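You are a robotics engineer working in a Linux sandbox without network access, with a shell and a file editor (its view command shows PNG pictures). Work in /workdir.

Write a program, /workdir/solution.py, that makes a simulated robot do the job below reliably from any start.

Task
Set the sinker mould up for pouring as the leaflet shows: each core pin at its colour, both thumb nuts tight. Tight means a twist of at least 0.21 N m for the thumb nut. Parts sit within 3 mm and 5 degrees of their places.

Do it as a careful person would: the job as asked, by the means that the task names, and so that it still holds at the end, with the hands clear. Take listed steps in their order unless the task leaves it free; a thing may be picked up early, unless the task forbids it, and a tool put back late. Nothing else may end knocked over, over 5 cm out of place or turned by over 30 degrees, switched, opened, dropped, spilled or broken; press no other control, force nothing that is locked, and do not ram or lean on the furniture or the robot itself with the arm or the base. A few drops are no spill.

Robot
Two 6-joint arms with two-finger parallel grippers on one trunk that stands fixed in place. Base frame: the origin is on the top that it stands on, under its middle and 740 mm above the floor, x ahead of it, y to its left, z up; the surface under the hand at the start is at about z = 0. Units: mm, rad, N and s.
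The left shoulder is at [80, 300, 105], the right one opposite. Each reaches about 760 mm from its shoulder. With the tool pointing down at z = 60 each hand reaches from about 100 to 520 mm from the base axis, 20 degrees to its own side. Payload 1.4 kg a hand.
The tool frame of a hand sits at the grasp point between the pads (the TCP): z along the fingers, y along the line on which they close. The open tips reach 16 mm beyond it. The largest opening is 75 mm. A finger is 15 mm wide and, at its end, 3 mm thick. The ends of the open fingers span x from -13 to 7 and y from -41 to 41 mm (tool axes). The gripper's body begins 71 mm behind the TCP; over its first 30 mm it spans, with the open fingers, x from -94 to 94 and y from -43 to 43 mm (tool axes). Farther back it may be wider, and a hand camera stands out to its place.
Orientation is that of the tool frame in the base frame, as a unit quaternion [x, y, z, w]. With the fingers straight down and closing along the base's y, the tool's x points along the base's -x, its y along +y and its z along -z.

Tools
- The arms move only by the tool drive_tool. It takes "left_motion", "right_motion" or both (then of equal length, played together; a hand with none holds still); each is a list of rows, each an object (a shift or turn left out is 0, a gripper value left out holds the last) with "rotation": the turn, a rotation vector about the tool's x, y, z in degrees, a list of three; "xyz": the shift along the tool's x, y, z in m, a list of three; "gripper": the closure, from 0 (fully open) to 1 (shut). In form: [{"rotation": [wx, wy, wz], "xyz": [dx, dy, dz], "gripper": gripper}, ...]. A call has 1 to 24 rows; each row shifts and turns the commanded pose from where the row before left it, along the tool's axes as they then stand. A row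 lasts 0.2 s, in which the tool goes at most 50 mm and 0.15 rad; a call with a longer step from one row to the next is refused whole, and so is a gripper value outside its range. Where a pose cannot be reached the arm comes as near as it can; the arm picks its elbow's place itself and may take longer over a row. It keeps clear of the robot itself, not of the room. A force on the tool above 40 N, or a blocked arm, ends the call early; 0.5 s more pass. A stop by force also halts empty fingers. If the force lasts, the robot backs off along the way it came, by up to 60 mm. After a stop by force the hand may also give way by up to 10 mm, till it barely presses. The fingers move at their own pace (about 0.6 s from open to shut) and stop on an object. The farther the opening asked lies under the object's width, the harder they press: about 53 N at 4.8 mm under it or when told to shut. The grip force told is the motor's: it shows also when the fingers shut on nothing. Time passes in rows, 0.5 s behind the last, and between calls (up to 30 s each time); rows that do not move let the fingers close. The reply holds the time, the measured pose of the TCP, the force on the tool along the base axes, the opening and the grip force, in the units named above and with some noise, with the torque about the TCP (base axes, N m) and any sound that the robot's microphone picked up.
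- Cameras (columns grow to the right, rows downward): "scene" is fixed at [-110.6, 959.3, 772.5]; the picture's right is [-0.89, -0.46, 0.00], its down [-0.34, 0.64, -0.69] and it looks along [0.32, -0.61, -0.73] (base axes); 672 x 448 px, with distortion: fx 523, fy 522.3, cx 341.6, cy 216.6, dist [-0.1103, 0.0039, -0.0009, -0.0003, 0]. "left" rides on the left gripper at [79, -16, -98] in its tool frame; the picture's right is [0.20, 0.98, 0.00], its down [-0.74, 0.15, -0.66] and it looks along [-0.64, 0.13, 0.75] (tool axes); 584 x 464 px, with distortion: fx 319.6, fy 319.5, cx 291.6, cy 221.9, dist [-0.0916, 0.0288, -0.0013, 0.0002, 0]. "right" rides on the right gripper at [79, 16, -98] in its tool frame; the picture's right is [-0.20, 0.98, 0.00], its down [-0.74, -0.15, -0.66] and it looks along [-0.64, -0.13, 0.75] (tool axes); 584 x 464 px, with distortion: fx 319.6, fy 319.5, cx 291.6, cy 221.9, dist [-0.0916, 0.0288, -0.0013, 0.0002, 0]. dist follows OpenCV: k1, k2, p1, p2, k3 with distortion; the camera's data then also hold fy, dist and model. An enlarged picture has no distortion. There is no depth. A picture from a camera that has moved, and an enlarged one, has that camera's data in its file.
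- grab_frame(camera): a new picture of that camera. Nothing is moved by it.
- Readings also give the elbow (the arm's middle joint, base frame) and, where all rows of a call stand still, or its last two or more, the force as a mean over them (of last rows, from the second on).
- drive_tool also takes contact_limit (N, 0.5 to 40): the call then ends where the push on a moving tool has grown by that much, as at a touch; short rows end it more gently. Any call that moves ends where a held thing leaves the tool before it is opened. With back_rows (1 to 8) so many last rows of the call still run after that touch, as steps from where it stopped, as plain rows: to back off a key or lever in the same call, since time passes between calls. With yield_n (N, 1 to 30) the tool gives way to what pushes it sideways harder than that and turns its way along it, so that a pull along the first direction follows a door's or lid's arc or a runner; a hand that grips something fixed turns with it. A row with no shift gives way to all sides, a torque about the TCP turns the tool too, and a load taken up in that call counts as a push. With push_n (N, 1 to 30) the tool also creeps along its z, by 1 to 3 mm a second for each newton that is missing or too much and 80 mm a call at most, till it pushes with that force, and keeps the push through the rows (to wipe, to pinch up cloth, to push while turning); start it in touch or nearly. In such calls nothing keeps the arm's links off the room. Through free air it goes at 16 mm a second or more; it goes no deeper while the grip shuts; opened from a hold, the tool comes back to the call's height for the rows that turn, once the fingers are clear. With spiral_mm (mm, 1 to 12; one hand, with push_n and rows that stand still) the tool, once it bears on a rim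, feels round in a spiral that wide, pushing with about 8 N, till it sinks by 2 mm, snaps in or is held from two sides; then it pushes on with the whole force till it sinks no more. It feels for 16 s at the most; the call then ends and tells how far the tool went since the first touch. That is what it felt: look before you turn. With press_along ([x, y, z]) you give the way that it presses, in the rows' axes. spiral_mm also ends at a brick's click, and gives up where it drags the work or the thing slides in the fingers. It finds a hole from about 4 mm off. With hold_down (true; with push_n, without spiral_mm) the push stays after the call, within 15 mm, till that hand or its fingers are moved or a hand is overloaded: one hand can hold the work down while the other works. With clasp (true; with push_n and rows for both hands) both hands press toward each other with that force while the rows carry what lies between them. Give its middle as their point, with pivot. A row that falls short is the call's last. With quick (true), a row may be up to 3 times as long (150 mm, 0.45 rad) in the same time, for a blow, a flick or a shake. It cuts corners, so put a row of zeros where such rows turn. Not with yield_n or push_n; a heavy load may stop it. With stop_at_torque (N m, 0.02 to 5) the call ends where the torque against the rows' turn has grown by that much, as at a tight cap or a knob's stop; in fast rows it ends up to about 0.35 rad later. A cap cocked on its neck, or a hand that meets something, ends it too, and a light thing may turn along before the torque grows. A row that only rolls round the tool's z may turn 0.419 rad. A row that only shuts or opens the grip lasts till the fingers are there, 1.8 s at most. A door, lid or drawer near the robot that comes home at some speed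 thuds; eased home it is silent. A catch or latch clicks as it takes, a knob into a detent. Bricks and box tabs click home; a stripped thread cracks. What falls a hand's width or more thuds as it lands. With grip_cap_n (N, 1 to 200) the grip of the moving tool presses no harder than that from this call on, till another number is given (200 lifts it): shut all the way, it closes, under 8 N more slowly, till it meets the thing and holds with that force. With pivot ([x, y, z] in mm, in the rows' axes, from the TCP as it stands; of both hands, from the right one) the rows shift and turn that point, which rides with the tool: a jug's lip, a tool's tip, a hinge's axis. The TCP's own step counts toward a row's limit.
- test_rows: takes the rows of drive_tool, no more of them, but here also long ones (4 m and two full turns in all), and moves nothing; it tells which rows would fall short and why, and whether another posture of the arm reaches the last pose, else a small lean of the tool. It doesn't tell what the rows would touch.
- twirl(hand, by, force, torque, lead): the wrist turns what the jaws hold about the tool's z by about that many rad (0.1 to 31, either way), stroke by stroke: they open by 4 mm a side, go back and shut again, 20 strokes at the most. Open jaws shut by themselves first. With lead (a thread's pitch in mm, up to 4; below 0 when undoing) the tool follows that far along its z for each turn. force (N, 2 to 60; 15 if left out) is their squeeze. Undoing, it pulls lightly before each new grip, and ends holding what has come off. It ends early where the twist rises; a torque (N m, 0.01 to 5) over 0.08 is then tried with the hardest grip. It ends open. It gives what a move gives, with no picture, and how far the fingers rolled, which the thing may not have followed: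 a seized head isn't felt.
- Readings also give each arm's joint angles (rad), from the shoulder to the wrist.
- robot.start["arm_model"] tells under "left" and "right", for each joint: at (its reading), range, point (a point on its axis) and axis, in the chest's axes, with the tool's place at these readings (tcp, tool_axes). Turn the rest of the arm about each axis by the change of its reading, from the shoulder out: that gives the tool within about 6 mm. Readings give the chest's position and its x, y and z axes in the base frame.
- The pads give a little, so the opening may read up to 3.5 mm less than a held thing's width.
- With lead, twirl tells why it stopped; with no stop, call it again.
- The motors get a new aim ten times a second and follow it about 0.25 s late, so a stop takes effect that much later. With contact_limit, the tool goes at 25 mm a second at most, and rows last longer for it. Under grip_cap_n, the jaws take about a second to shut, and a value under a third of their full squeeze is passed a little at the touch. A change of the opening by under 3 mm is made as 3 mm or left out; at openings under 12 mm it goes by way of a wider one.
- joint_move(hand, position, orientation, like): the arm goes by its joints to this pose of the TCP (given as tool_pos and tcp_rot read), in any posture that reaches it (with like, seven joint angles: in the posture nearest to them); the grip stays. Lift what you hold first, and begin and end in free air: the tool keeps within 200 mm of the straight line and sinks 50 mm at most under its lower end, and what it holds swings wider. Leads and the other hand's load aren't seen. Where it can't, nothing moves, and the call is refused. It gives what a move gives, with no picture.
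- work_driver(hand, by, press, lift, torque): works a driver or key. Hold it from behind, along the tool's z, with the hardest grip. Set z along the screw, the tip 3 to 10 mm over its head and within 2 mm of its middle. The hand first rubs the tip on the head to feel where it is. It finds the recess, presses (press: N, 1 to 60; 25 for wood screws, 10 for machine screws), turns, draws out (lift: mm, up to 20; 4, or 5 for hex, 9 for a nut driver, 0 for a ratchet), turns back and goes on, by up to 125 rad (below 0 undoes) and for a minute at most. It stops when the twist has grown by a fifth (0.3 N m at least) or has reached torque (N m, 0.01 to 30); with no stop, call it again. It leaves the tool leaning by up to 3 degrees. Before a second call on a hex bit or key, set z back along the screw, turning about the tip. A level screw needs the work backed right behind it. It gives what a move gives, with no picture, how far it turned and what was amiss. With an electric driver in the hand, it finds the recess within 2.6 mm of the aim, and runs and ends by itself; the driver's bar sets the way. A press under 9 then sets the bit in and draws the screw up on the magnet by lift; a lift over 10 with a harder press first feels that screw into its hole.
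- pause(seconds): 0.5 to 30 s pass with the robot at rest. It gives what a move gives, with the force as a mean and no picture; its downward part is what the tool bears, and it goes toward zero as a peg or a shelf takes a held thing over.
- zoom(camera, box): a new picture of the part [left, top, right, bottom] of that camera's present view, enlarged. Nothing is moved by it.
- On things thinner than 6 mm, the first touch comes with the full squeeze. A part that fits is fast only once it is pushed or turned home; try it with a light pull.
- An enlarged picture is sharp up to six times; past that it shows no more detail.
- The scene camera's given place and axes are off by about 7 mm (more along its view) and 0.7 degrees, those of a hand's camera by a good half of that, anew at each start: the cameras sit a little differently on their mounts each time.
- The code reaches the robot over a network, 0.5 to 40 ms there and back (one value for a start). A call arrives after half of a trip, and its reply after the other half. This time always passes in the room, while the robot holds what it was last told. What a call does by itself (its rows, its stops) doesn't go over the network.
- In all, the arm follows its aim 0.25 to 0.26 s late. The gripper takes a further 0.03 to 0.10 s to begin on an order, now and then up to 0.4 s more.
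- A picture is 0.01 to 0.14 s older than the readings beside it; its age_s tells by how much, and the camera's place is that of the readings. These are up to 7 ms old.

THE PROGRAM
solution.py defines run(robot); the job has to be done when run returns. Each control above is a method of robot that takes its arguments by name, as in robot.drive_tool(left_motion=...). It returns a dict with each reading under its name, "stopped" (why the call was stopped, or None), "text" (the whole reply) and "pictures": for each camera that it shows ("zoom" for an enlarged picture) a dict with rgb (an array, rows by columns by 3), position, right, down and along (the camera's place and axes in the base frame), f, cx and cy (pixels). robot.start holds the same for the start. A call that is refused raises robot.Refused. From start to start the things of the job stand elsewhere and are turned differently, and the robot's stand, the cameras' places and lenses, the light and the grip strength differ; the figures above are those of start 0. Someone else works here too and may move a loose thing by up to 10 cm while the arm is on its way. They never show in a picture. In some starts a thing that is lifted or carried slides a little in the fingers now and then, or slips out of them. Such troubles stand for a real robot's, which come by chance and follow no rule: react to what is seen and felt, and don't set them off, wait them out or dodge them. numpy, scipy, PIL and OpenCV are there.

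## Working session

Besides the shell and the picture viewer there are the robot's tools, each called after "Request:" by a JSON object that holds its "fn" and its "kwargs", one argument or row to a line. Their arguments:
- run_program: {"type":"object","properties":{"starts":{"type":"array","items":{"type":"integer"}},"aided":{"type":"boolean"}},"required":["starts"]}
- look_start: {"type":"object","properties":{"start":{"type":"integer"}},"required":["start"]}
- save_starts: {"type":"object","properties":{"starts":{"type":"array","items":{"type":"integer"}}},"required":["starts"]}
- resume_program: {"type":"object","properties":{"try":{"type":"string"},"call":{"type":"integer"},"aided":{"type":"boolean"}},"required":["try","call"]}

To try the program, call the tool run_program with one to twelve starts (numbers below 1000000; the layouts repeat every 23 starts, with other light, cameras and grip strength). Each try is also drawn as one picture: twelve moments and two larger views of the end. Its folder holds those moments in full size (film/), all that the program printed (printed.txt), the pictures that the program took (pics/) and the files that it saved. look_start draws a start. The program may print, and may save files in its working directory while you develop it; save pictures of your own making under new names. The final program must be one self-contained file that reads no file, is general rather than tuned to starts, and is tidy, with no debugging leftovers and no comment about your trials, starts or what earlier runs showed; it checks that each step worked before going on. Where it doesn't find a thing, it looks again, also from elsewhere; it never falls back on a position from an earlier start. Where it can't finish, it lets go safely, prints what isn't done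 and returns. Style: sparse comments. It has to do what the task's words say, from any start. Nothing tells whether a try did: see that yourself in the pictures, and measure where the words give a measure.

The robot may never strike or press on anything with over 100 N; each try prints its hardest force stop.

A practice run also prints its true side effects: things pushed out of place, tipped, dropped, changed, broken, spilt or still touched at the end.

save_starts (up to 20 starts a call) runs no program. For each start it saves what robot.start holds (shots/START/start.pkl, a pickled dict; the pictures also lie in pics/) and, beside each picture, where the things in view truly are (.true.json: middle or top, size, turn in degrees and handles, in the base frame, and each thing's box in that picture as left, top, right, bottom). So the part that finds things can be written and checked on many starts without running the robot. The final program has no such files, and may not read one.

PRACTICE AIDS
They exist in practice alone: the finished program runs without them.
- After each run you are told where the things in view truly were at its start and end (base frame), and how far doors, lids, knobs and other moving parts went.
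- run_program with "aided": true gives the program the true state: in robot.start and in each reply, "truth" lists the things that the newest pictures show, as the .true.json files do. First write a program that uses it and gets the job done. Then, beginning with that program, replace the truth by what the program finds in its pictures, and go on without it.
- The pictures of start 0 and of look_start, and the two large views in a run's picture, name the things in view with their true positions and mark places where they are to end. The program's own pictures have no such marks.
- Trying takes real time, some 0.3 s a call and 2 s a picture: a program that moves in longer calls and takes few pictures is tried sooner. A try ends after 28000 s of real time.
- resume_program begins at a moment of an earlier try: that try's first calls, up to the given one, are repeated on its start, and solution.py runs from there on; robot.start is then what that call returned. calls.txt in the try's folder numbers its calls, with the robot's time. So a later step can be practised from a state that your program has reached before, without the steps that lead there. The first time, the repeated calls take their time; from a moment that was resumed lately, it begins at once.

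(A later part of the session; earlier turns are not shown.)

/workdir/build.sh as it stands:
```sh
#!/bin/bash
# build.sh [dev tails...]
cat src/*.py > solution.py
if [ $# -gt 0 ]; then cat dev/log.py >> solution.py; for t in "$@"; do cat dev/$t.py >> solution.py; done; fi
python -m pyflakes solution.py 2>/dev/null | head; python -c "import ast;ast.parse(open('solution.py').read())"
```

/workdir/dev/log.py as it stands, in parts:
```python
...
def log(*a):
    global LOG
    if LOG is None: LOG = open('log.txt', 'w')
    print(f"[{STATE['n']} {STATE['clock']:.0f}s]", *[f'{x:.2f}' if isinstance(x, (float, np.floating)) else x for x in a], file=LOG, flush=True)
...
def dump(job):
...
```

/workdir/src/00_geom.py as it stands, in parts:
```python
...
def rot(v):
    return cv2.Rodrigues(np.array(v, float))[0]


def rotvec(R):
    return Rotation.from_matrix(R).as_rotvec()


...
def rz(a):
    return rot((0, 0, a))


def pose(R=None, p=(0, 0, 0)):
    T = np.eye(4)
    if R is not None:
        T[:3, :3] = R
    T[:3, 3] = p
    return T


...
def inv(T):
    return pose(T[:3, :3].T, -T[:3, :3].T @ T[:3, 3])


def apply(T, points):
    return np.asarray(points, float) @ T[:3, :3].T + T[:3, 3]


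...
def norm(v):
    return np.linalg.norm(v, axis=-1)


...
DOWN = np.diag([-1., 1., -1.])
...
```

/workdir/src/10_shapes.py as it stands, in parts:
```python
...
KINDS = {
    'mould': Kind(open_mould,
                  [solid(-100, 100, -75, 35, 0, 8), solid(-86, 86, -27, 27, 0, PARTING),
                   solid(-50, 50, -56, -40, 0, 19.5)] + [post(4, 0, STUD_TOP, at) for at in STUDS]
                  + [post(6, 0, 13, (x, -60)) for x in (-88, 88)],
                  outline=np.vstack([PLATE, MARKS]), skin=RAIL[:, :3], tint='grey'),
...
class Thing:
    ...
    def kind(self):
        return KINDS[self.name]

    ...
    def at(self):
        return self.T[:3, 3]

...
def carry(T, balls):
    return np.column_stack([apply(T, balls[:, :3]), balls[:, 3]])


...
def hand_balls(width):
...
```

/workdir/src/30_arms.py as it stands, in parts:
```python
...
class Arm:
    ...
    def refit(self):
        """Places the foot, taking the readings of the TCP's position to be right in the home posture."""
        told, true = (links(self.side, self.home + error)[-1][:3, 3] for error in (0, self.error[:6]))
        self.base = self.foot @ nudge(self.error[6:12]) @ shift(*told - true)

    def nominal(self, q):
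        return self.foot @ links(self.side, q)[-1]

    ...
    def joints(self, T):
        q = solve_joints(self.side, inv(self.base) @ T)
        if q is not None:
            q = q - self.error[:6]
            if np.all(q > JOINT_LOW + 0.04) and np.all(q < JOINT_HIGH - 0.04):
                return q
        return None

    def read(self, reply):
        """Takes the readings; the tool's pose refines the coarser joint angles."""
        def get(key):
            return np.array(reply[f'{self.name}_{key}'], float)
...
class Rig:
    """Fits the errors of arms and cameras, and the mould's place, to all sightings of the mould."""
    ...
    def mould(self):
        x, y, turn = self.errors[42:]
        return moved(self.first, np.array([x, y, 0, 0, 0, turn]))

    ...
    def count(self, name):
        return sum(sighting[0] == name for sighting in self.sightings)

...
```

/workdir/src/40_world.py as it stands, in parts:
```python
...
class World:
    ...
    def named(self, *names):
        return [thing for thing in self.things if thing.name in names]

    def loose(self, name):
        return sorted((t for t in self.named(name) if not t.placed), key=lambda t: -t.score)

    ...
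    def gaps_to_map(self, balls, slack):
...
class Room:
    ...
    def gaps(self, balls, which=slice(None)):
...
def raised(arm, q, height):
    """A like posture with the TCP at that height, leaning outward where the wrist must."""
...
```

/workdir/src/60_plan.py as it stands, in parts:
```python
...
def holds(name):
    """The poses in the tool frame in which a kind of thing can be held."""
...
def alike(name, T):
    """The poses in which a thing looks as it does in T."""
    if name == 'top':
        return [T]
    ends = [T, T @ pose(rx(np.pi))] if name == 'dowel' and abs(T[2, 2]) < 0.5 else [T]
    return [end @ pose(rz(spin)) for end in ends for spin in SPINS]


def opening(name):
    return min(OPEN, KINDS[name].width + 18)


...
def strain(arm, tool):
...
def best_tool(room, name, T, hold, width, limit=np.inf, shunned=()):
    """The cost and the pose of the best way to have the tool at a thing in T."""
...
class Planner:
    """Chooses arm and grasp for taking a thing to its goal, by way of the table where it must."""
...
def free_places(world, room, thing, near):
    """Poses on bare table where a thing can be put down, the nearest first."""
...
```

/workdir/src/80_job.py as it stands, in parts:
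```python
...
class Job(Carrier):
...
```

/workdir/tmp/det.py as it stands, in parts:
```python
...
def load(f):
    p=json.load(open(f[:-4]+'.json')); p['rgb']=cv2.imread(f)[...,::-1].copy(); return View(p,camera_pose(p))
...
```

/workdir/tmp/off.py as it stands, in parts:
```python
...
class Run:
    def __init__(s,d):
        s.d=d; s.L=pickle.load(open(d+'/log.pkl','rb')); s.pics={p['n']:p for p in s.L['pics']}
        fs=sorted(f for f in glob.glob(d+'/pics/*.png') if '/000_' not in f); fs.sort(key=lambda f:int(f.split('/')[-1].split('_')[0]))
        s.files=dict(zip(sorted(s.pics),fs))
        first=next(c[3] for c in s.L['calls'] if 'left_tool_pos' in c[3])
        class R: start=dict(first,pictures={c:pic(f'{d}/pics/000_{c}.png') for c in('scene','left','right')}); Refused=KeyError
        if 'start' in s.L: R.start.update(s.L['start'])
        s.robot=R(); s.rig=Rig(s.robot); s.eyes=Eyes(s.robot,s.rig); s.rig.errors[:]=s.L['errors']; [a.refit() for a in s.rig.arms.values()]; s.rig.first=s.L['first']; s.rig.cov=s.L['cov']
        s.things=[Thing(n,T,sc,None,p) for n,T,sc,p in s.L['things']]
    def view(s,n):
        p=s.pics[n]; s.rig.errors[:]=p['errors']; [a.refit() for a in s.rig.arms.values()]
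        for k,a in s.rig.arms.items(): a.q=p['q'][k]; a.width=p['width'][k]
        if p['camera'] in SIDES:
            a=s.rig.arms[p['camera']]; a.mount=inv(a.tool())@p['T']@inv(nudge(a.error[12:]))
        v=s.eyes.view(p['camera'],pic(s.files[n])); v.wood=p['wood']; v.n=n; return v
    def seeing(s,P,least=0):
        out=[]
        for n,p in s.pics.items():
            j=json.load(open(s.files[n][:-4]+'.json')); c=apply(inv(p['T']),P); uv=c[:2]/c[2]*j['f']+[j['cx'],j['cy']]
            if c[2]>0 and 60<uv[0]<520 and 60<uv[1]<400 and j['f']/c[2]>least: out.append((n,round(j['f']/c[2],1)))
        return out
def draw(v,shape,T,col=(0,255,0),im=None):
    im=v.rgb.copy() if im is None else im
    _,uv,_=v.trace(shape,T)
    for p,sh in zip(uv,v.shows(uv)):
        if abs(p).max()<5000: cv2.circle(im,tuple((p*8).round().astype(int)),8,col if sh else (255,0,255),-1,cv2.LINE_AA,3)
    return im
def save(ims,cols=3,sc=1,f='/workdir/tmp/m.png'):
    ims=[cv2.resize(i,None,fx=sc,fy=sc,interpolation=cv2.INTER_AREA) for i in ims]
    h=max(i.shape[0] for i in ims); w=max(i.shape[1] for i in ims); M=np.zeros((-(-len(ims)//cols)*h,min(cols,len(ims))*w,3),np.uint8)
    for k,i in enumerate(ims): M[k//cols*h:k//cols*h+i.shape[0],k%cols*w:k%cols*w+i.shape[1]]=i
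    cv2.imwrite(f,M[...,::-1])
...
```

```bash
cd /workdir && cat >> tmp/off.py <<'EOF'
def job_of(d):
    r=Run(d); j=Job(r.robot); L=r.L
    j.rig.errors[:]=L['errors']; [a.refit() for a in j.arms]; j.rig.first=L['first']; j.rig.cov=L['cov']; j.rig.sightings=L['sightings']
    j.world.things=r.things; j.world.height=L['height']; j.world.bare=L['bare']; j.world.surveyed=True
    j.mould=j.world.named('mould')[0]; j.ready=[a for a in j.arms if j.rig.count(a.name)>=7]
    for a in j.arms:
        for c in L['calls'][::-1]:
            if a.name+'_joint angles' in c[3]: a.read(c[3]); break
    return j
EOF
cat > tmp/t.py <<'EOF'
from off import *
for s,name,k in ((7,'yellow',1),(9,'red',0),(12,'red',0),(2,'dowel',0),(19,'dowel',1)):
    j=job_of(f'runs/018_start{s}'); th=j.world.loose(name)[0]
    slot=j.steps['core pins' if name!='dowel' else 'dowels'][k]
    t=time.time(); P=Planner(j,th,j.mould.T@slot.T,12,[])
    print('###',s,name,th.at,th.T[:3,2])
    print(' onward',[round(w[3],1) for w in P.ways])
    print(' pick  ',[round(best_tool(w[0],name,th.T,w[1],opening(name))[0],1) for w in P.ways])
    print(' strain',[round(min(strain(w[0].arm,S@inv(w[1])) for S in alike(name,th.T)),1) for w in P.ways])
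    print(' places',len(list(free_places(j.world,P.ways[0][0],th,P.halfway))),time.time()-t)
EOF
python tmp/t.py | sed 's/np.float64(\([^)]*\))/\1/g'
```

```text
### 7 yellow [ 98.79 618.25   6.61] [0.22 0.97 0.01]
 onward [0.1, 1.1, 2.0, 3.2, inf, inf, inf, inf, inf, inf, inf, inf, inf, inf, inf, inf, inf, inf, inf, inf, inf, inf, inf, inf, inf, inf, inf, inf]
 pick   [inf, inf, inf, inf, inf, inf, inf, inf, inf, inf, inf, inf, inf, inf, inf, inf, inf, inf, inf, inf, inf, inf, inf, inf, inf, inf, inf, inf]
 strain [0.0, 0.5, 0.6, 1.3, 1.4, inf, 2.5, inf, inf, inf, inf, inf, inf, inf, inf, inf, inf, inf, inf, inf, inf, inf, inf, inf, inf, inf, inf, inf]
 places 713 0.5694253444671631
### 9 red [218.99 270.02   6.56] [-0.91 -0.42 -0.  ]
 onward [0.3, 2.1, 2.1, 5.4, 5.2, inf, inf, inf, inf, inf, inf, inf, inf, inf, inf, inf, inf, inf, inf, inf, inf, inf, 3.8, inf, 5.0, inf, 6.8, inf]
 pick   [inf, inf, inf, inf, inf, inf, inf, inf, inf, inf, inf, inf, inf, inf, inf, inf, inf, inf, inf, inf, inf, inf, inf, inf, inf, inf, inf, inf]
 strain [4.0, 2.9, inf, 2.5, inf, 3.7, inf, 0.1, 0.6, 0.6, 1.4, 1.5, 2.5, 3.0, inf, inf, inf, inf, inf, inf, inf, inf, inf, 4.0, inf, 3.3, inf, 3.7]
 places 615 0.6694839000701904
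### 12 red [140.93 482.51   7.59] [0.64 0.76 0.07]
 onward [0.3, 2.2, 2.2, 5.4, 5.3, inf, inf, inf, 2.1, inf, 3.7, inf, 6.0, inf, inf, inf, inf, inf, inf, inf, inf, inf, inf, inf, inf, inf, inf, inf]
 pick   [inf, inf, inf, inf, inf, inf, inf, inf, inf, inf, inf, inf, inf, inf, inf, inf, inf, inf, inf, inf, inf, inf, inf, inf, inf, inf, inf, inf]
 strain [0.2, 0.3, 0.9, 1.0, 1.8, 2.0, 3.3, inf, inf, inf, inf, inf, 6.6, inf, inf, inf, inf, inf, inf, inf, inf, inf, inf, inf, inf, inf, inf, inf]
 places 943 0.6228532791137695
### 2 dowel [273.63 478.42   5.1 ] [-0.01  1.    0.01]
 onward [0.4, 1.1, 1.5, 2.4, 3.3, 4.0, 4.8, inf, 10.3, inf, 12.6, inf, 17.6, inf, inf, inf, inf, inf, inf, inf, inf, inf, inf, inf, inf, inf, inf, inf, inf, inf, inf, inf]
 pick   [inf, inf, inf, inf, inf, inf, inf, inf, inf, inf, inf, inf, inf, inf, inf, 2.4, inf, inf, inf, inf, inf, inf, inf, inf, inf, inf, inf, inf, inf, inf, inf, inf]
 strain [inf, inf, inf, inf, inf, 8.0, 8.1, 4.2, 4.1, 3.4, 3.2, 2.7, 2.4, 1.6, 1.4, 0.2, inf, inf, inf, inf, inf, inf, inf, inf, inf, inf, inf, inf, inf, inf, inf, inf]
 places 1006 1.023376226425171
### 19 dowel [430.41 332.3    5.2 ] [ 0.99 -0.15  0.01]
 onward [0.5, 1.2, 1.5, 2.5, 3.1, 4.1, 4.1, inf, 9.8, inf, 12.5, inf, 15.9, inf, inf, inf, 0.3, 2.1, 1.3, 3.8, 3.1, 5.5, 6.9, inf, 11.8, inf, 13.4, inf, 17.0, inf, inf, inf]
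 pick   [inf, inf, inf, inf, inf, inf, inf, inf, inf, inf, inf, inf, inf, inf, inf, 2.5, inf, inf, inf, inf, inf, inf, inf, inf, inf, inf, inf, inf, inf, inf, inf, inf]
 strain [inf, inf, inf, inf, inf, 7.8, inf, 4.0, inf, 3.2, inf, 2.6, inf, 1.4, inf, 0.1, inf, inf, inf, inf, inf, inf, inf, inf, inf, inf, inf, inf, inf, inf, inf, inf]
 places 958 1.2797183990478516
```

```bash
cd /workdir && cat > tmp/t.py <<'EOF'
from off import *
ims=[]
for s,name,k in ((7,'yellow',1),(9,'red',0),(9,'blue',0),(12,'red',0),(2,'dowel',0),(19,'dowel',1)):
    d=f'runs/018_start{s}'; j=job_of(d); th=j.world.loose(name)[0]; arm=j.arms[0]
    hs=holds(name) if name!='dowel' else holds(name)[7:9]
    tool=min((S@inv(h) for h in hs for S in alike(name,th.T)),key=lambda t:strain(arm,t))
    print('###',s,name,th.at,tool[:3,2])
    for w in (opening(name),KINDS[name].width+8):
        B=carry(tool,hand_balls(round(w))); out=[]
        for t in j.world.things:
            if t is th: continue
            room=j.room(arm,[u for u in j.world.things if u is not t]); g=room.gaps(B).min()
            if g<8: out.append((t.name,round(float(g),1)))
        print(' w',w,out,'map',j.world.gaps_to_map(B,1).min().round(1),'floor',(B[:,2]-B[:,3]).min().round(1),'all',j.room(arm,[th],1).at(arm.joints(tool),w).round(1))
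    r=Run(d); n=max(r.seeing(th.at,1.2),key=lambda x:-abs(x[1]-3))[0]; v=r.view(n); im=draw(v,th.kind.shape,th.T)
    ims.append(im)
save(ims,3,.75)
EOF
python tmp/t.py
```

```text
### 7 yellow [ 98.79 618.25   6.61] [ 0.    0.01 -1.  ]
 w 31 [('pin board', -2.6)] map 42.5 floor 2.5 all -2.6
 w 21 [('pin board', -2.6)] map 43.4 floor 2.5 all -2.6
### 9 red [218.99 270.02   6.56] [ 0. -0. -1.]
 w 31 [('mould', -2.6), ('pin board', -2.6)] map 159.7 floor 2.5 all -2.6
 w 21 [('mould', -2.6), ('pin board', -1.4)] map 164.3 floor 2.5 all -2.6
### 9 blue [174.93 384.33   6.76] [ 0.02 -0.04 -1.  ]
 w 31 [('pin board', -1.3)] map 38.7 floor 2.6 all -1.3
 w 21 [('pin board', 2.7)] map 38.3 floor 2.6 all 2.7
### 12 red [140.93 482.51   7.59] [ 0.04  0.06 -1.  ]
 w 31 [('mould', -1.9)] map 224.7 floor 3.1 all -1.9
 w 21 [('mould', 0.1)] map 226.3 floor 3.1 all 0.1
### 2 dowel [273.63 478.42   5.1 ] [ 0.2  -0.63 -0.75]
 w 28 [('pin board', -8.9)] map 97.3 floor -15.9 all -31.7
 w 18 [('pin board', -9.3)] map 97.3 floor -14.6 all -29.2
### 19 dowel [430.41 332.3    5.2 ] [ 0.64 -0.1  -0.76]
 w 28 [('pin board', 1.0)] map 15.4 floor -3.3 all -6.5
 w 18 [('pin board', 1.2)] map 15.4 floor -3.3 all -6.5
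```

View /workdir/tmp/m.png

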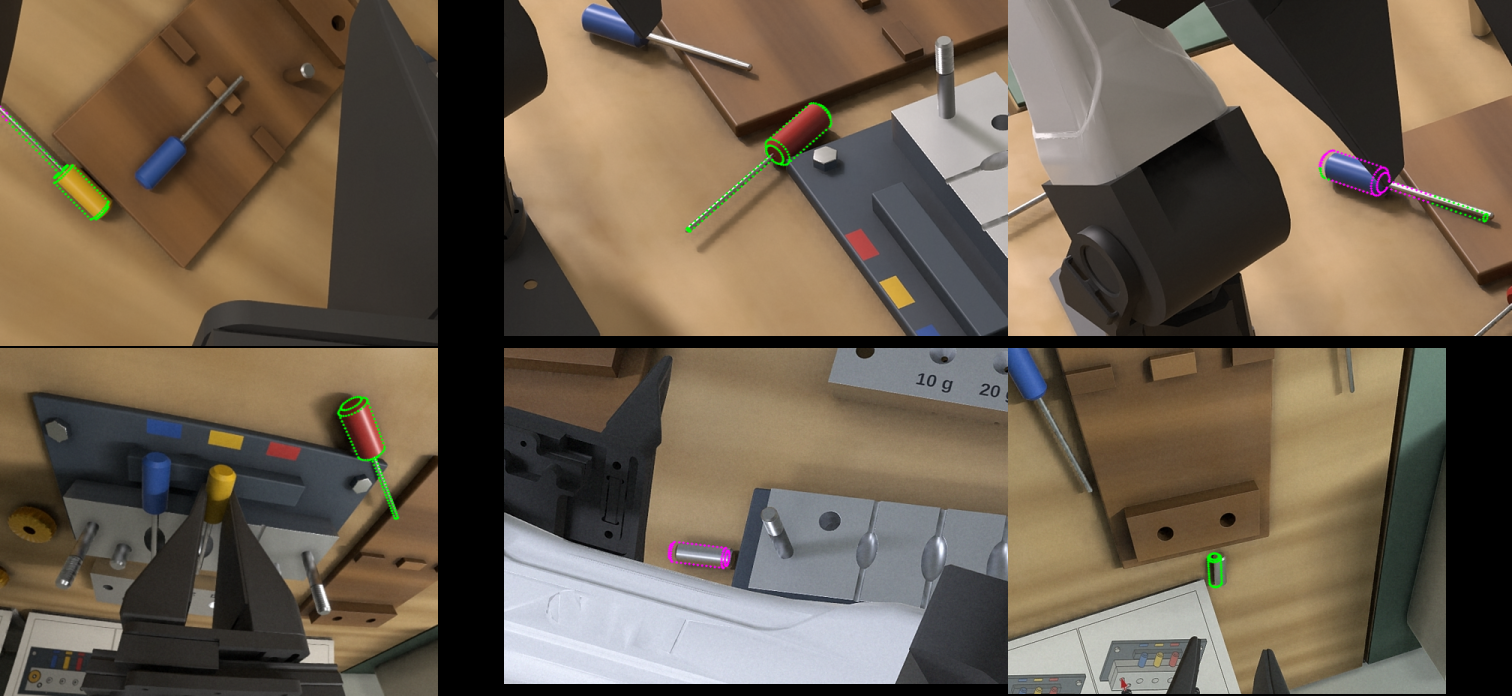

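```bash
cd /workdir
f() { grep -v "press\|have\|see_mould" $1 | cut -c1-200 | sed 's/ \+/ /g'; }; echo "### 14"; f runs/018_start14/log.txt | sed -n '/===== \[.top/,$p' | grep -v glide | head -22; echo "### 16";  f runs/018_start16/log.txt | sed -n '/DONE/,$p' | head -22; echo "### 6"; f runs/018_start6/log.txt | sed -n '/plan blue/,$p' | head -42
```

```text
### 14
[258 422s] ===== ['top']
[259 425s] go left [262. 131. 119.] [ 0.48 -0.03 1.9 1.13 1.35 0.35] err [ 1.2 0. -1.4]
[261 425s] placed red 0.78 [-0.55 0.09 -0.08 0.95 -0. -0.24]
[263 425s] placed yellow 0.79 [-0.67 0.13 -0.34 0.86 -0. -0.14]
[265 425s] placed blue 0.76 [-0.24 -0.07 -0.22 0.55 -0. -0.11]
[265 425s] plan top[440.2 -67.1 8. ] z[0. 0. 1.] s0.78 [ 0. 0. 34.] right 11.54 slack 0 z [ 0. 0. -1.] q [ 0.6 0.92 0.9 1.33 1.57 -0.59] stop [ 170. -110.]
[265 425s] CALIBRATE right
[267 429s] go left [256. 298. 280.] [ 0. -0.46 1.6 1.4 1.57 0. ] err [-2.3 0.1 1.7]
[268 433s] go right [310. -37. 115.] [0.47 0.46 1.49 1.29 1. 0.96] err [1.7 0.7 0.5]
[273 442s] go right [307. -59. 124.] [ 0.98 0.42 1.37 1.48 1.72 -1.32] err [-0.3 -0.2 0.4]
[278 446s] go right [266. 32. 187.] [ 1.37 0.47 1.26 1.48 2.24 -1.3 ] err [-1. 0.3 -0.5]
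[281 450s] go right [ 258. -192. 182.] [ 0.51 -0.31 1.84 1.47 1.31 -1.84] err [ 0.9 0.5 -0.5]
[284 454s] go right [217. -80. 184.] [ 1.57 0.01 1.93 1.49 2.33 -1.46] err [ 0.3 -1.9 -1.3]
[288 462s] go right [220. 82. 255.] [1.09 0.42 0.79 1.47 1.52 0.9 ] err [ 0.8 1.7 -0.4]
[292 469s] go right [ 240. -200. 251.] [-0.45 -0.7 2.2 1.49 0.57 1.81] err [-2.3 1.5 -1.5]
[295 474s] go right [260. -34. 154.] [ 0.51 -0.01 1.95 0.93 0.89 1.32] err [ 0. 0.5 -0.3]
[297 474s] plan top[440.2 -67.1 8. ] z[0. 0. 1.] s0.78 [ 0. 0. 34.] right 9.43 slack 0 z [ 0. 0. -1.] q [ 0.6 0.87 0.98 1.25 1.53 -0.58] stop [ 230. -140.]
[299 481s] go right [440. -67. 70.] [ 0.6 0.88 0.77 1.44 1.53 -0.57] err [-0.1 0.2 0.6]
[300 481s] examine right top[440.2 -67.1 8. ] z[0. 0. 1.] s0.78 -> top[446.6 -58.1 8.1] z[-0.02 -0.01 1. ] s0.54
[301 483s] LOSE top[440.2 -67.1 8. ] z[0. 0. 1.] s0.78
[302 487s] go right [ 258. -301. 266.] [ 0.01 -0.45 1.6 1.4 1.58 0. ] err [-1.1 -0.1 -0.1]
[303 489s] go left [217. 218. 200.] [ 0.35 -0.33 1.79 1.48 1.48 0.08] err [-0.9 0.8 -1. ]
### 16
[232 500s] DONE
[232 500s] ===== ['dowel']
[232 500s] plan dowel[126.7 242.7 14. ] z[-0. 0. 1.] s0.78 [54. 13. 27.] left 3.68 slack 0 z [-0. 0.17 -0.99] q [ 0.99 -0.41 2.56 1.19 1.66 -0.51] stop None
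[234 504s] STOPPED drive_tool stopped in row 11 (left hand): the arm was blocked (arm near the robot's body); the commanded pose is now the measured one
[234 504s] TROUBLE in go stopped in row 11 (left hand): the arm was blocked (arm near the robot's body); the commanded pose is now the measured one
[234 504s] TROUBLE in install stopped in row 11 (left hand): the arm was blocked (arm near the robot's body); the commanded pose is now the measured one
[234 504s] MISHAP free_hands
[238 509s] ===== ['dowel']
[238 509s] plan dowel[126.7 242.7 14. ] z[-0. 0. 1.] s0.78 [54. 13. 27.] left 4.77 slack 0 z [-0.15 -0.09 -0.98] q [ 0.06 -0.42 2.57 1.19 1.47 0.63] stop None
[240 516s] go left [137. 242. 90.] [ 0.06 -0.49 2.36 1.42 1.47 0.64] err [ 8.7 -2.1 11.6]
[241 516s] examine left dowel[126.7 242.7 14. ] z[-0. 0. 1.] s0.78 -> dowel[126.2 244.1 14. ] z[0.01 0. 1. ] s0.92
[242 517s] glide z 50.33 miss [15.31 -2.73 31.71] () F [0.2, -0.3, 0.7]
[243 519s] glide z 50.33 miss [16.04 -1.62 30.62] () F [-0.7, -0.8, 0.7]
[244 523s] glide z 50.33 miss [16.26 0.18 30.74] () F [-0.2, -0.2, -0.2]
[245 523s] examine left dowel[126.2 244.1 14. ] z[0.01 0. 1. ] s0.92 -> dowel[126.3 243.9 14. ] z[0. 0. 1.] s0.93
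[247 526s] glide z 33.33 miss [17.85 0.15 39.9 ] (0.1,) F [1.0, -1.2, -0.6]
[247 526s] TROUBLE in install the fingers do not get down to the dowel
[247 526s] MISHAP free_hands
[249 529s] ===== ['dowel']
[249 529s] plan dowel[126.3 243.9 14. ] z[0. 0. 1.] s0.93 [54. 13. 27.] left 6.77 slack 0 z [-0.01 0.17 -0.99] q [ 0.98 -0.41 2.56 1.19 1.66 -0.51] stop None
[251 532s] TROUBLE in go the arm fell short
[251 532s] TROUBLE in install the arm fell short
### 6
[160 306s] plan blue[ 95.1 614.6 7.1] z[ 1. -0.04 0.03] s0.74 [ 33. -45. 26.] left 0.50 slack 0 z [ 0.03 -0. -1. ] q [-1.36 0.25 1.94 0.91 1.53 -1.36] stop None
[161 309s] go left [ 95. 615. 65.] [-1.36 0.2 1.82 1.09 1.53 -1.36] err [0.5 0.6 1.2]
[162 309s] examine left blue[ 95.1 614.6 7.1] z[ 1. -0.04 0.03] s0.74 -> blue[ 97.5 616.5 7.2] z[ 1. -0.05 0.06] s0.69
[163 314s] glide z 35.69 miss [0.15 0.11 0.78] () F [1.4, 1.1, -0.3]
[164 314s] examine left blue[ 97.5 616.5 7.2] z[ 1. -0.05 0.06] s0.74 -> blue[ 97.6 616.5 7.2] z[ 1. -0.05 0.06] s0.69
[165 319s] glide z 18.66 miss [-0.28 -0.68 0.37] (0.1,) F [0.2, 0.2, -0.7]
[168 322s] load 0.52 w 11.90 [-0.46 -0.33 10.31] [-1.0, -0.005, 0.012]
[171 330s] go left [186. 378. 66.] [-0.45 -0.33 2.32 1.13 1.56 -0.41] err [-0.7 -0.5 -1.1]
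[173 332s] load 0.88 w 11.90 [-0.32 -0.21 10.11] [-1.0, 0.004, 0.015]
[175 333s] glide z 40.70 miss [-1.04 -0.04 10.65] () F [0.0, 0.1, 0.7]
[176 334s] glide z 40.70 miss [-1.13 -0.04 10.64] () F [-0.6, 0.7, 0.8]
[177 338s] glide z 40.70 miss [-1.8 -0.49 8.05] () F [0.3, 0.2, -0.1]
[179 341s] glide z 40.75 miss [-0.7 -0.3 10.8] () F [-0.3, -0.3, 0.5]
[180 345s] glide z 40.75 miss [-1.23 0.05 11.5 ] () F [0.4, -0.2, -0.4]
[181 349s] glide z 40.75 miss [ 0.42 -0.1 11.32] () F [0.2, -0.5, -0.8]
[183 353s] glide z 40.70 miss [ 0.05 0.3 12.25] () F [0.9, 0.2, 0.0]
[184 356s] glide z 40.70 miss [ 0.42 0.59 12.31] () F [1.1, -0.4, 0.8]
[185 360s] glide z 40.70 miss [ 0.25 -0.16 12.04] () F [0.3, 0.4, -0.4]
[186 365s] glide z 35.70 miss [-0.53 -0.41 11.67] (0.05, 0.015) 1.50 F [0.0, -0.2, -0.3]
[187 365s] load 0.87 w 11.90 [-0.29 -0.21 10.08] [-1.0, 0.007, 0.015]
[189 365s] load 0.86 w 11.90 [-0.29 -0.21 10.09] [-1.0, 0.008, 0.016]
[191 369s] glide z 39.67 miss [-0.02 -0.56 12.59] () F [0.0, 1.0, 0.1]
[192 373s] glide z 39.67 miss [ 0.32 -0.09 13.03] () F [0.8, -0.2, 0.3]
[193 376s] glide z 39.67 miss [-0.77 -0.31 12.57] () F [-0.6, -0.3, -0.7]
[195 380s] glide z 39.72 miss [ 0.02 -0.5 12.84] () F [-0.3, -0.1, -0.5]
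[196 384s] glide z 39.72 miss [-0.6 0.44 12.74] () F [0.3, 0.0, 0.3]
[197 388s] glide z 39.72 miss [-0.27 0.41 11.92] () F [0.6, -1.2, -0.4]
[199 392s] glide z 39.95 miss [ 0.91 0.85 13.5 ] () F [-0.3, -0.4, -0.9]
[200 395s] glide z 39.95 miss [ 0.93 -0.27 12.61] () F [0.4, -0.4, 0.0]
[201 399s] glide z 39.95 miss [ 0.69 0.65 13.68] () F [0.1, 0.3, 0.0]
[202 404s] glide z 35.95 miss [-0.51 -0.48 11.43] (0.05, 0.015) 1.50 F [1.0, 0.7, -1.0]
[203 404s] load 0.91 w 11.90 [-0.3 -0.21 10.1 ] [-1.0, 0.007, 0.015]
[205 404s] load 0.91 w 11.90 [-0.29 -0.21 10.09] [-1.0, 0.007, 0.016]
[207 408s] glide z 39.84 miss [ 0.22 0.33 12.66] () F [-0.3, -0.7, -0.1]
[208 412s] glide z 39.84 miss [ 0.84 0.19 13.33] () F [0.3, 0.1, 0.2]
[209 416s] glide z 39.84 miss [ 0.3 0.46 12.98] () F [-1.1, 0.0, -0.7]
[211 419s] glide z 39.76 miss [ 0.59 0.15 12.89] () F [0.2, -0.3, 0.0]
[212 423s] glide z 39.76 miss [ 1.12 0.85 13.2 ] () F [-1.1, -1.0, -0.4]
[213 427s] glide z 39.76 miss [ 0.98 0.35 12.97] () F [-0.4, -0.5, -1.3]
[215 431s] glide z 39.74 miss [ 1.56 0.8 13.54] () F [-0.8, -1.4, -0.6]
[216 434s] glide z 39.74 miss [ 1.25 0.23 13.01] () F [-0.9, -0.2, -0.6]
[217 438s] glide z 39.74 miss [ 1.04 0.39 13.95] () F [0.7, -0.7, 0.1]
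```

```bash
cd /workdir && cat > tmp/t.py <<'EOF'
from off import *
seen=set()
for d in sorted(glob.glob('runs/018_*')):
    j=job_of(d); L=pickle.load(open(d+'/log.pkl','rb')); last=None
    for n,c,k,rep in L['calls']:
        ls=[l for l in rep['text'].split('\n') if 'short' in l or 'near' in l or 'limit' in l or 'reach' in l]
        if not ls: continue
        key=re.sub(r'[-\d.]+','#',ls[0])[:150]
        if key not in seen: seen.add(key); print('TEXT',d[-2:],n,ls[0][:420])
        a=j.arms['right_motion' in k or k.get('hand')=='right']; a.read(rep); T=inv(a.foot)@a.nominal(a.q)
        if last is None or norm(T[:3,3]-last)>12: print(d[-2:],n,a.name,a.q,'tcp',T[:3,3].round(),'cam',apply(T,(88,0,-114)).round(),'x',T[:3,0]); last=T[:3,3]
EOF
python tmp/t.py | head -60
```

```text
TEXT t1 324 left hand out of reach, approached as far as the arm can: row 4 (row 4: the arm would meet the robot's body; short by 5.0 mm and 0.0 rad)
t1 324 left [ 0.04 -0.31  2.39  0.92  1.56 -0.04] tcp [175.  -7.  46.] cam [ 71.   2. 146.] x [-0.99  0.08 -0.15]
16 234 left [ 0.92 -0.42  2.37  1.38  1.66 -0.53] tcp [ 77. -41.  85.] cam [ 73.  21. 214.] x [-0.1   0.97  0.21]
TEXT 16 249 left hand out of reach, approached as far as the arm can: row 6 (row 6: joint 4 at its end (1 is at the shoulder); short by 5.0 mm and 0.0 rad)
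16 249 left [ 0.03 -0.49  2.13  1.53  1.46  0.62] tcp [101. -46. 145.] cam [ 32. -83. 265.] x [-0.83 -0.55  0.09]
16 256 left [-0.26 -0.2   2.4   1.4   1.32  0.52] tcp [ 79. -43.  79.] cam [ 68. -61. 221.] x [-0.58 -0.65  0.49]
16 262 left [-0.25 -0.27  2.27  1.53  1.3   0.52] tcp [ 90. -44. 115.] cam [ 68. -62. 256.] x [-0.62 -0.65  0.44]
16 269 left [ 0.12 -0.27  2.4   1.43  1.21  0.37] tcp [ 51. -81.  93.] cam [ 26. -67. 234.] x [-0.83 -0.24  0.5 ]
16 275 left [ 0.97 -0.47  2.36  1.41  1.67 -0.53] tcp [ 76. -43.  92.] cam [ 71.  23. 220.] x [-0.06  0.98  0.18]
16 277 left [ 0.94 -0.44  2.41  1.32  1.66 -0.48] tcp [ 76. -46.  75.] cam [ 66.  20. 202.] x [-0.15  0.97  0.17]
16 283 left [ 1.32 -0.24  2.29  1.53  1.87 -0.41] tcp [ 81. -51. 112.] cam [ 75. -29. 254.] x [0.18 0.85 0.49]
16 290 left [ 1.18 -0.19  2.26  1.45  1.95 -0.13] tcp [ 95. -56. 105.] cam [ 51. -32. 240.] x [-0.24  0.88  0.42]
16 295 left [ 0.95 -0.45  2.27  1.48  1.69 -0.4 ] tcp [ 76. -45. 113.] cam [ 58.  18. 241.] x [-0.2   0.96  0.19]
16 299 left [-0.38 -0.24  2.4   1.45  1.29  0.56] tcp [ 80. -43.  89.] cam [ 74. -59. 232.] x [-0.45 -0.73  0.52]
16 305 left [-0.39 -0.22  2.43  1.37  1.29  0.56] tcp [ 86. -39.  75.] cam [ 76. -58. 218.] x [-0.46 -0.74  0.49]
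16 307 left [-0.39 -0.26  2.26  1.53  1.28  0.56] tcp [101. -35. 117.] cam [ 84. -55. 259.] x [-0.47 -0.75  0.46]
16 312 left [ 1.36 -0.24  2.38  1.45  1.85 -0.46] tcp [ 76. -45.  92.] cam [ 78. -27. 235.] x [0.26 0.82 0.51]
16 314 left [ 1.36 -0.21  2.42  1.37  1.84 -0.46] tcp [ 75. -49.  75.] cam [ 78. -28. 218.] x [0.26 0.83 0.49]
16 320 left [ 1.38 -0.28  2.24  1.53  1.87 -0.44] tcp [ 82. -69. 122.] cam [ 77. -33. 261.] x [0.24 0.88 0.42]
t6 175 left [-0.45 -0.32  2.37  1.06  1.56 -0.41] tcp [126.  78.  54.] cam [ 35.  75. 165.] x [-1.   -0.04 -0.03]
t6 449 left [-1.26 -0.68  2.53  1.26  1.57  1.41] tcp [73. 87. 59.] cam [151.  44. 173.] x [ 0.89 -0.45 -0.01]
t6 455 left [-1.26 -0.6   2.19  1.53  1.56  1.43] tcp [ 79.  97. 138.] cam [156.  56. 252.] x [ 0.9  -0.44  0.01]
t6 459 left [-1.26 -0.69  2.52  1.28  1.57  1.41] tcp [73. 85. 62.] cam [150.  43. 176.] x [ 0.89 -0.46 -0.  ]
t6 465 left [-1.24 -0.62  2.24  1.53  1.57  1.43] tcp [ 76.  87. 126.] cam [155.  48. 240.] x [ 0.89 -0.45  0.  ]
t6 468 left [-1.25 -0.67  2.51  1.31  1.58  1.43] tcp [72. 81. 65.] cam [152.  43. 179.] x [ 0.89 -0.45 -0.01]
t6 474 left [-1.24 -0.61  2.24  1.53  1.56  1.45] tcp [ 78.  88. 128.] cam [156.  50. 243.] x [ 0.9  -0.44  0.01]
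TEXT t6 476 stopped in row 15 (left hand): the force on the tool passed its limit at 48 N (the readings are from after the stop); the commanded pose is now the measured one
t6 476 left [-1.1  -0.49  2.62  0.91  1.27  0.62] tcp [122.  76.  32.] cam [ 97.  -5. 148.] x [ 0.12 -0.99  0.09]
t6 483 left [-1.25 -0.68  2.55  1.23  1.54  1.33] tcp [79. 84. 55.] cam [149.  34. 171.] x [ 0.85 -0.53  0.02]
t6 490 left [-1.19 -0.6   2.11  1.53  1.56  1.25] tcp [ 87.  98. 159.] cam [148.  30. 270.] x [ 0.76 -0.65 -0.02]
t6 496 left [-1.78 -0.32  2.5   1.27  1.21  0.75] tcp [70. 92. 67.] cam [ 90.  72. 208.] x [ 0.75 -0.48  0.45]
t6 502 left [-1.62 -0.33  2.51  1.21  1.22  0.76] tcp [81. 89. 59.] cam [100.  60. 198.] x [ 0.68 -0.61  0.41]
t6 505 left [-1.38 -0.39  2.18  1.53  1.25  0.79] tcp [100.  85. 141.] cam [116.  43. 278.] x [ 0.54 -0.77  0.35]
t6 509 left [-1.81 -0.33  2.5   1.29  1.22  0.77] tcp [66. 89. 68.] cam [ 89.  75. 209.] x [ 0.78 -0.44  0.45]
t6 517 left [-1.68 -0.36  2.32  1.53  1.2   0.76] tcp [ 80.  80. 120.] cam [ 97.  66. 262.] x [ 0.7  -0.52  0.48]
t7 178 left [-0.24 -0.42  2.45  1.25  1.71 -0.48] tcp [75. 62. 63.] cam [ 10.  72. 191.] x [-0.95  0.24  0.19]
t7 183 left [-0.28 -0.45  2.23  1.53  1.71 -0.57] tcp [ 66.  67. 124.] cam [  6.  83. 254.] x [-0.93  0.29  0.21]
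t7 190 left [-0.22 -0.42  2.44  1.26  1.72 -0.47] tcp [78. 62. 66.] cam [ 12.  71. 194.] x [-0.95  0.24  0.19]
t7 196 left [-0.25 -0.45  2.23  1.53  1.71 -0.54] tcp [ 67.  63. 124.] cam [  8.  78. 254.] x [-0.93  0.29  0.21]
t7 198 left [-0.25 -0.31  2.45  1.33  1.95 -0.46] tcp [47. 94. 79.] cam [ 14.  79. 218.] x [-0.87  0.2   0.44]
```

```bash
cd /workdir && cat > dev/probe.py <<'EOF'
def run(robot):
    rig = Rig(robot); rng = np.random.default_rng(int(abs(sum(robot.start['left_tool_pos'])) * 10)); out = []; t0 = time.time()
    while time.time() - t0 < 600:
        arm = rig.arms[rng.choice(['left', 'right'])]
        kind = rng.random()
        if kind < .7:
            a, r = rng.uniform(-1.3, 1.9) * arm.side, rng.uniform(60, 220); p = arm.foot[:3, 3] + r * rz(a)[:, 0]
        else:
            a, r = rng.uniform(-.6, 1.9) * arm.side, rng.uniform(50, 200); p = r * rz(a)[:, 0]
        p[2] = 10 + 200 * rng.random() ** 2.5
        T = pose(rot(rz(rng.uniform(0, 7))[:, 0] * rng.uniform(0, .85) * rng.random() ** .5) @ rz(rng.uniform(0, 6.3)) @ DOWN, p)
        q = arm.joints(T)
        if q is None or abs(q[5]) > 1.95: continue
        path = [arm.q, raised(arm, np.r_[q[0], arm.q[1:5], q[5]], 200), raised(arm, q, p[2] + 100), raised(arm, q, p[2] + 40), q]
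        Ts = [arm.nominal(x) for x in path]
        rows = [{'xyz': (S[:3, 3] / 1000).tolist(), 'rotation': np.degrees(rotvec(S[:3, :3])).tolist()} for S in (inv(A) @ B for A, B in zip(Ts, Ts[1:]))]
        try: r = robot.test_rows(**{arm.name + '_motion': rows})
        except robot.Refused as e: r = {'text': 'REFUSED ' + str(e)}
        out.append((arm.name, q, r['text'], list(r) if not out else r.get('clock')))
    pickle.dump(out, open('probe.pkl', 'wb')); print(len(out))
EOF
./build.sh probe
```

```text
(no output)
```

Request:
{"fn": "run_program", "kwargs": {
  "starts": [1,2,3]
}}

```text
start 1: the program ran to its end; ended at 44 s after 6832 calls; force stops 0; side effects: none; picture: runs/019_start1/film.png
truly, at the start (base frame, mm): steel dowel middle [117.0, 480.0, 14.0], turned -62.0 degrees; steel dowel middle [173.0, 259.0, 14.0], turned -174.0 degrees; red core pin middle [274.0, 405.0, 14.0], turned -92.0 degrees; yellow core pin middle [225.0, 563.0, 6.0], turned 135.0 degrees; blue core pin middle [276.0, 449.0, 15.0], turned -92.0 degrees; mould top middle [391.0, 138.0, 8.0], turned -108.0 degrees; steel spacer middle [384.0, 307.0, 5.0], turned -158.0 degrees; steel spacer middle [156.0, 218.0, 5.0], turned 37.0 degrees; thumb nut middle [280.0, 106.0, 8.0], turned -93.0 degrees; thumb nut middle [184.0, 38.0, 8.0], turned -66.0 degrees; red sight bead middle [417.0, -280.0, 10.0], turned -90.0 degrees; large brass ring middle [352.0, -275.0, 5.0], turned -90.0 degrees; orange crown middle [377.0, -195.0, 15.0], turned -90.0 degrees; sinker mould leaflet middle [566.0, 265.0, 133.0], turned -90.0 degrees; black band middle [277.0, -285.0, 5.0], turned -90.0 degrees; pin board middle [323.0, 447.0, 10.0], turned -92.0 degrees
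truly, at the end (base frame, mm): steel dowel middle [117.0, 480.0, 14.0], turned -62.0 degrees; steel dowel middle [173.0, 259.0, 14.0], turned -174.0 degrees; red core pin middle [274.0, 405.0, 14.0], turned -92.0 degrees; yellow core pin middle [225.0, 563.0, 6.0], turned 135.0 degrees; blue core pin middle [276.0, 449.0, 15.0], turned -92.0 degrees; mould top middle [391.0, 138.0, 8.0], turned -108.0 degrees; steel spacer middle [384.0, 307.0, 5.0], turned -158.0 degrees; steel spacer middle [156.0, 218.0, 5.0], turned 37.0 degrees; thumb nut middle [280.0, 106.0, 8.0], turned -93.0 degrees; thumb nut middle [184.0, 38.0, 8.0], turned -66.0 degrees; red sight bead middle [417.0, -280.0, 10.0], turned -90.0 degrees; large brass ring middle [352.0, -275.0, 5.0], turned -90.0 degrees; orange crown middle [377.0, -195.0, 15.0], turned -90.0 degrees; sinker mould leaflet middle [566.0, 265.0, 133.0], turned -90.0 degrees; black band middle [277.0, -285.0, 5.0], turned -90.0 degrees; pin board middle [323.0, 447.0, 10.0], turned -92.0 degrees
6832

start 2: the program ran to its end; ended at 237 s after 5523 calls; force stops 0; side effects: none; picture: runs/019_start2/film.png
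truly, at the start (base frame, mm): steel dowel middle [278.0, 477.0, 5.0], turned 180.0 degrees; steel dowel middle [245.0, 620.0, 22.0], turned 94.0 degrees; red core pin middle [191.0, 453.0, 8.0], turned -146.0 degrees; yellow core pin middle [78.0, 647.0, 6.0], turned 47.0 degrees; blue core pin middle [93.0, 502.0, 6.0], turned 14.0 degrees; mould top middle [398.0, 346.0, 8.0], turned -93.0 degrees; steel spacer middle [383.0, 213.0, 5.0], turned 11.0 degrees; steel spacer middle [435.0, 156.0, 5.0], turned 113.0 degrees; thumb nut middle [225.0, 213.0, 8.0], turned -112.0 degrees; thumb nut middle [265.0, 157.0, 8.0], turned 44.0 degrees; red sight bead middle [417.0, -180.0, 10.0], turned -90.0 degrees; large brass ring middle [352.0, -175.0, 5.0], turned -90.0 degrees; sinker mould leaflet middle [573.0, 379.0, 133.0], turned -92.0 degrees; black band middle [277.0, -185.0, 5.0], turned -90.0 degrees; orange crown middle [377.0, -95.0, 15.0], turned -90.0 degrees; lime antenna middle [382.0, 60.0, 38.0], turned -90.0 degrees
truly, at the end (base frame, mm): steel dowel middle [278.0, 477.0, 5.0], turned 180.0 degrees; steel dowel middle [245.0, 620.0, 22.0], turned 94.0 degrees; red core pin middle [191.0, 453.0, 8.0], turned -146.0 degrees; yellow core pin middle [78.0, 647.0, 6.0], turned 47.0 degrees; blue core pin middle [93.0, 502.0, 6.0], turned 14.0 degrees; mould top middle [398.0, 346.0, 8.0], turned -93.0 degrees; steel spacer middle [383.0, 213.0, 5.0], turned 11.0 degrees; steel spacer middle [435.0, 156.0, 5.0], turned 113.0 degrees; thumb nut middle [225.0, 213.0, 8.0], turned -112.0 degrees; thumb nut middle [265.0, 157.0, 8.0], turned 44.0 degrees; red sight bead middle [417.0, -180.0, 10.0], turned -90.0 degrees; large brass ring middle [352.0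, -175.0, 5.0], turned -90.0 degrees; sinker mould leaflet middle [573.0, 379.0, 133.0], turned -92.0 degrees; black band middle [277.0, -185.0, 5.0], turned -90.0 degrees; orange crown middle [377.0, -95.0, 15.0], turned -90.0 degrees; lime antenna middle [382.0, 60.0, 38.0], turned -90.0 degrees
5523

start 3: the program ran to its end; ended at 73 s after 6581 calls; force stops 0; side effects: none; picture: runs/019_start3/film.png
truly, at the start (base frame, mm): steel dowel middle [551.0, 277.0, 14.0], turned 30.0 degrees; steel dowel middle [394.0, 14.0, 14.0], turned -106.0 degrees; red core pin middle [270.0, 80.0, 15.0], turned -5.0 degrees; yellow core pin middle [159.0, 236.0, 6.0], turned 140.0 degrees; blue core pin middle [106.0, 0.0, 6.0], turned 178.0 degrees; mould top middle [335.0, 312.0, 8.0], turned -9.0 degrees; steel spacer middle [452.0, 12.0, 5.0], turned -78.0 degrees; steel spacer middle [492.0, 69.0, 5.0], turned -160.0 degrees; thumb nut middle [414.0, -91.0, 8.0], turned -145.0 degrees; thumb nut middle [410.0, -214.0, 8.0], turned -32.0 degrees; lime antenna middle [432.0, -290.0, 38.0], turned -90.0 degrees; balsa belly middle [352.0, -290.0, 34.0], turned -90.0 degrees; peg board middle [354.0, -290.0, 17.0], turned -90.0 degrees; float stem middle [272.0, -290.0, 86.0], turned -90.0 degrees; white collar middle [417.0, -375.0, 5.0], turned -90.0 degrees; pin board middle [357.0, 197.0, 10.0], turned -90.0 degrees
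truly, at the end (base frame, mm): steel dowel middle [551.0, 277.0, 14.0], turned 30.0 degrees; steel dowel middle [394.0, 14.0, 14.0], turned -106.0 degrees; red core pin middle [270.0, 80.0, 15.0], turned -5.0 degrees; yellow core pin middle [159.0, 236.0, 6.0], turned 140.0 degrees; blue core pin middle [106.0, 0.0, 6.0], turned 178.0 degrees; mould top middle [335.0, 312.0, 8.0], turned -9.0 degrees; steel spacer middle [452.0, 12.0, 5.0], turned -78.0 degrees; steel spacer middle [492.0, 69.0, 5.0], turned -160.0 degrees; thumb nut middle [414.0, -91.0, 8.0], turned -145.0 degrees; thumb nut middle [410.0, -214.0, 8.0], turned -32.0 degrees; lime antenna middle [432.0, -290.0, 38.0], turned -90.0 degrees; balsa belly middle [352.0, -290.0, 34.0], turned -90.0 degrees; peg board middle [354.0, -290.0, 17.0], turned -90.0 degrees; white collar middle [417.0, -375.0, 5.0], turned -90.0 degrees; float stem middle [272.0, -290.0, 86.0], turned -90.0 degrees; pin board middle [357.0, 197.0, 10.0], turned -90.0 degrees
6581
```

```bash
cd /workdir && cat > tmp/t.py <<'EOF'
from off import *
from collections import Counter
D=[x for d in sorted(glob.glob('runs/019_*')) for x in pickle.load(open(d+'/probe.pkl','rb'))]
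print(D[0][3])
C=Counter(re.sub(r'left|right','A',re.sub(r'[-\d.]+','#',x[2].split('\n')[0]))[:330] for x in D)
for k,v in C.most_common(14): print(v,k)
print([x[2][:600] for x in D if 'body' in x[2]][:2])
print(Counter(re.sub(r'\d\.\d+|\d\d+','#',m) for x in D for m in re.findall(r'row 4: ([^;]*)',x[2])))
EOF
python tmp/t.py
```

```text
['stopped', 'text', 'right hand would fall short', 'pictures']
9479 every row is in reach
1874 A hand would fall short: row #, # (row #: the arm would meet the robot's body; short by # mm and # rad; no clear posture reaches the last pose from here)
1380 A hand would fall short: row #, #, # (row #: the arm would meet the robot's body; short by # mm and # rad; no clear posture reaches the last pose from here)
1367 A hand would fall short: row #, # (row #: the arm would meet the robot's body; short by # mm and # rad; no clear posture reaches the last pose from here; it does with the tool turned by [#, #, #] rad about the base axes)
1119 A hand would fall short: row # (row #: the arm would meet the robot's body; short by # mm and # rad; no clear posture reaches the last pose from here; it does with the tool turned by [#, #, #] rad about the base axes)
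500 A hand would fall short: row #, #, # (row #: the arm would meet the robot's body; short by # mm and # rad; no clear posture reaches the last pose from here; it does with the tool turned by [#, #, #] rad about the base axes)
466 A hand would fall short: row #, #, #, # (row #: the arm would meet the robot's body; short by # mm and # rad; no clear posture reaches the last pose from here; it does with the tool turned by [#, #, #] rad about the base axes)
447 A hand would fall short: row #, #, #, # (row #: the arm would meet the robot's body; short by # mm and # rad; no clear posture reaches the last pose from here)
408 A hand would fall short: row # (row #: the arm would meet the robot's body; short by # mm and # rad; no clear posture reaches the last pose from here)
374 A hand would fall short: row #, #, #, # (row #: joint # at its end (# is at the shoulder); short by # mm and # rad; no clear posture reaches the last pose from here)
367 A hand would fall short: row #, #, #, # (row #: joint # at its end (# is at the shoulder); short by # mm and # rad; another posture of the arm reaches the last pose)
269 A hand would fall short: row #, # (row #: the arm would meet the robot's body; short by # mm and # rad; another posture of the arm reaches the last pose)
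191 A hand would fall short: row #, #, #, # (row #: joint # at its end (# is at the shoulder); short by # mm and # rad; no clear posture reaches the last pose from here; it does with the tool turned by [#, #, #] rad about the base axes)
188 A hand would fall short: row #, #, #, # (row #: the arm would meet the robot's body; short by # mm and # rad; another posture of the arm reaches the last pose)
["right hand would fall short: row 4 (row 4: the arm would meet the robot's body; short by 31.0 mm and 0.052 rad; no clear posture reaches the last pose from here)", "right hand would fall short: row 3, 4 (row 3: the arm would meet the robot's body; short by 60.0 mm and 0.07 rad; no clear posture reaches the last pose from here)"]
Counter({"the arm would meet the robot's body": 1581})
```

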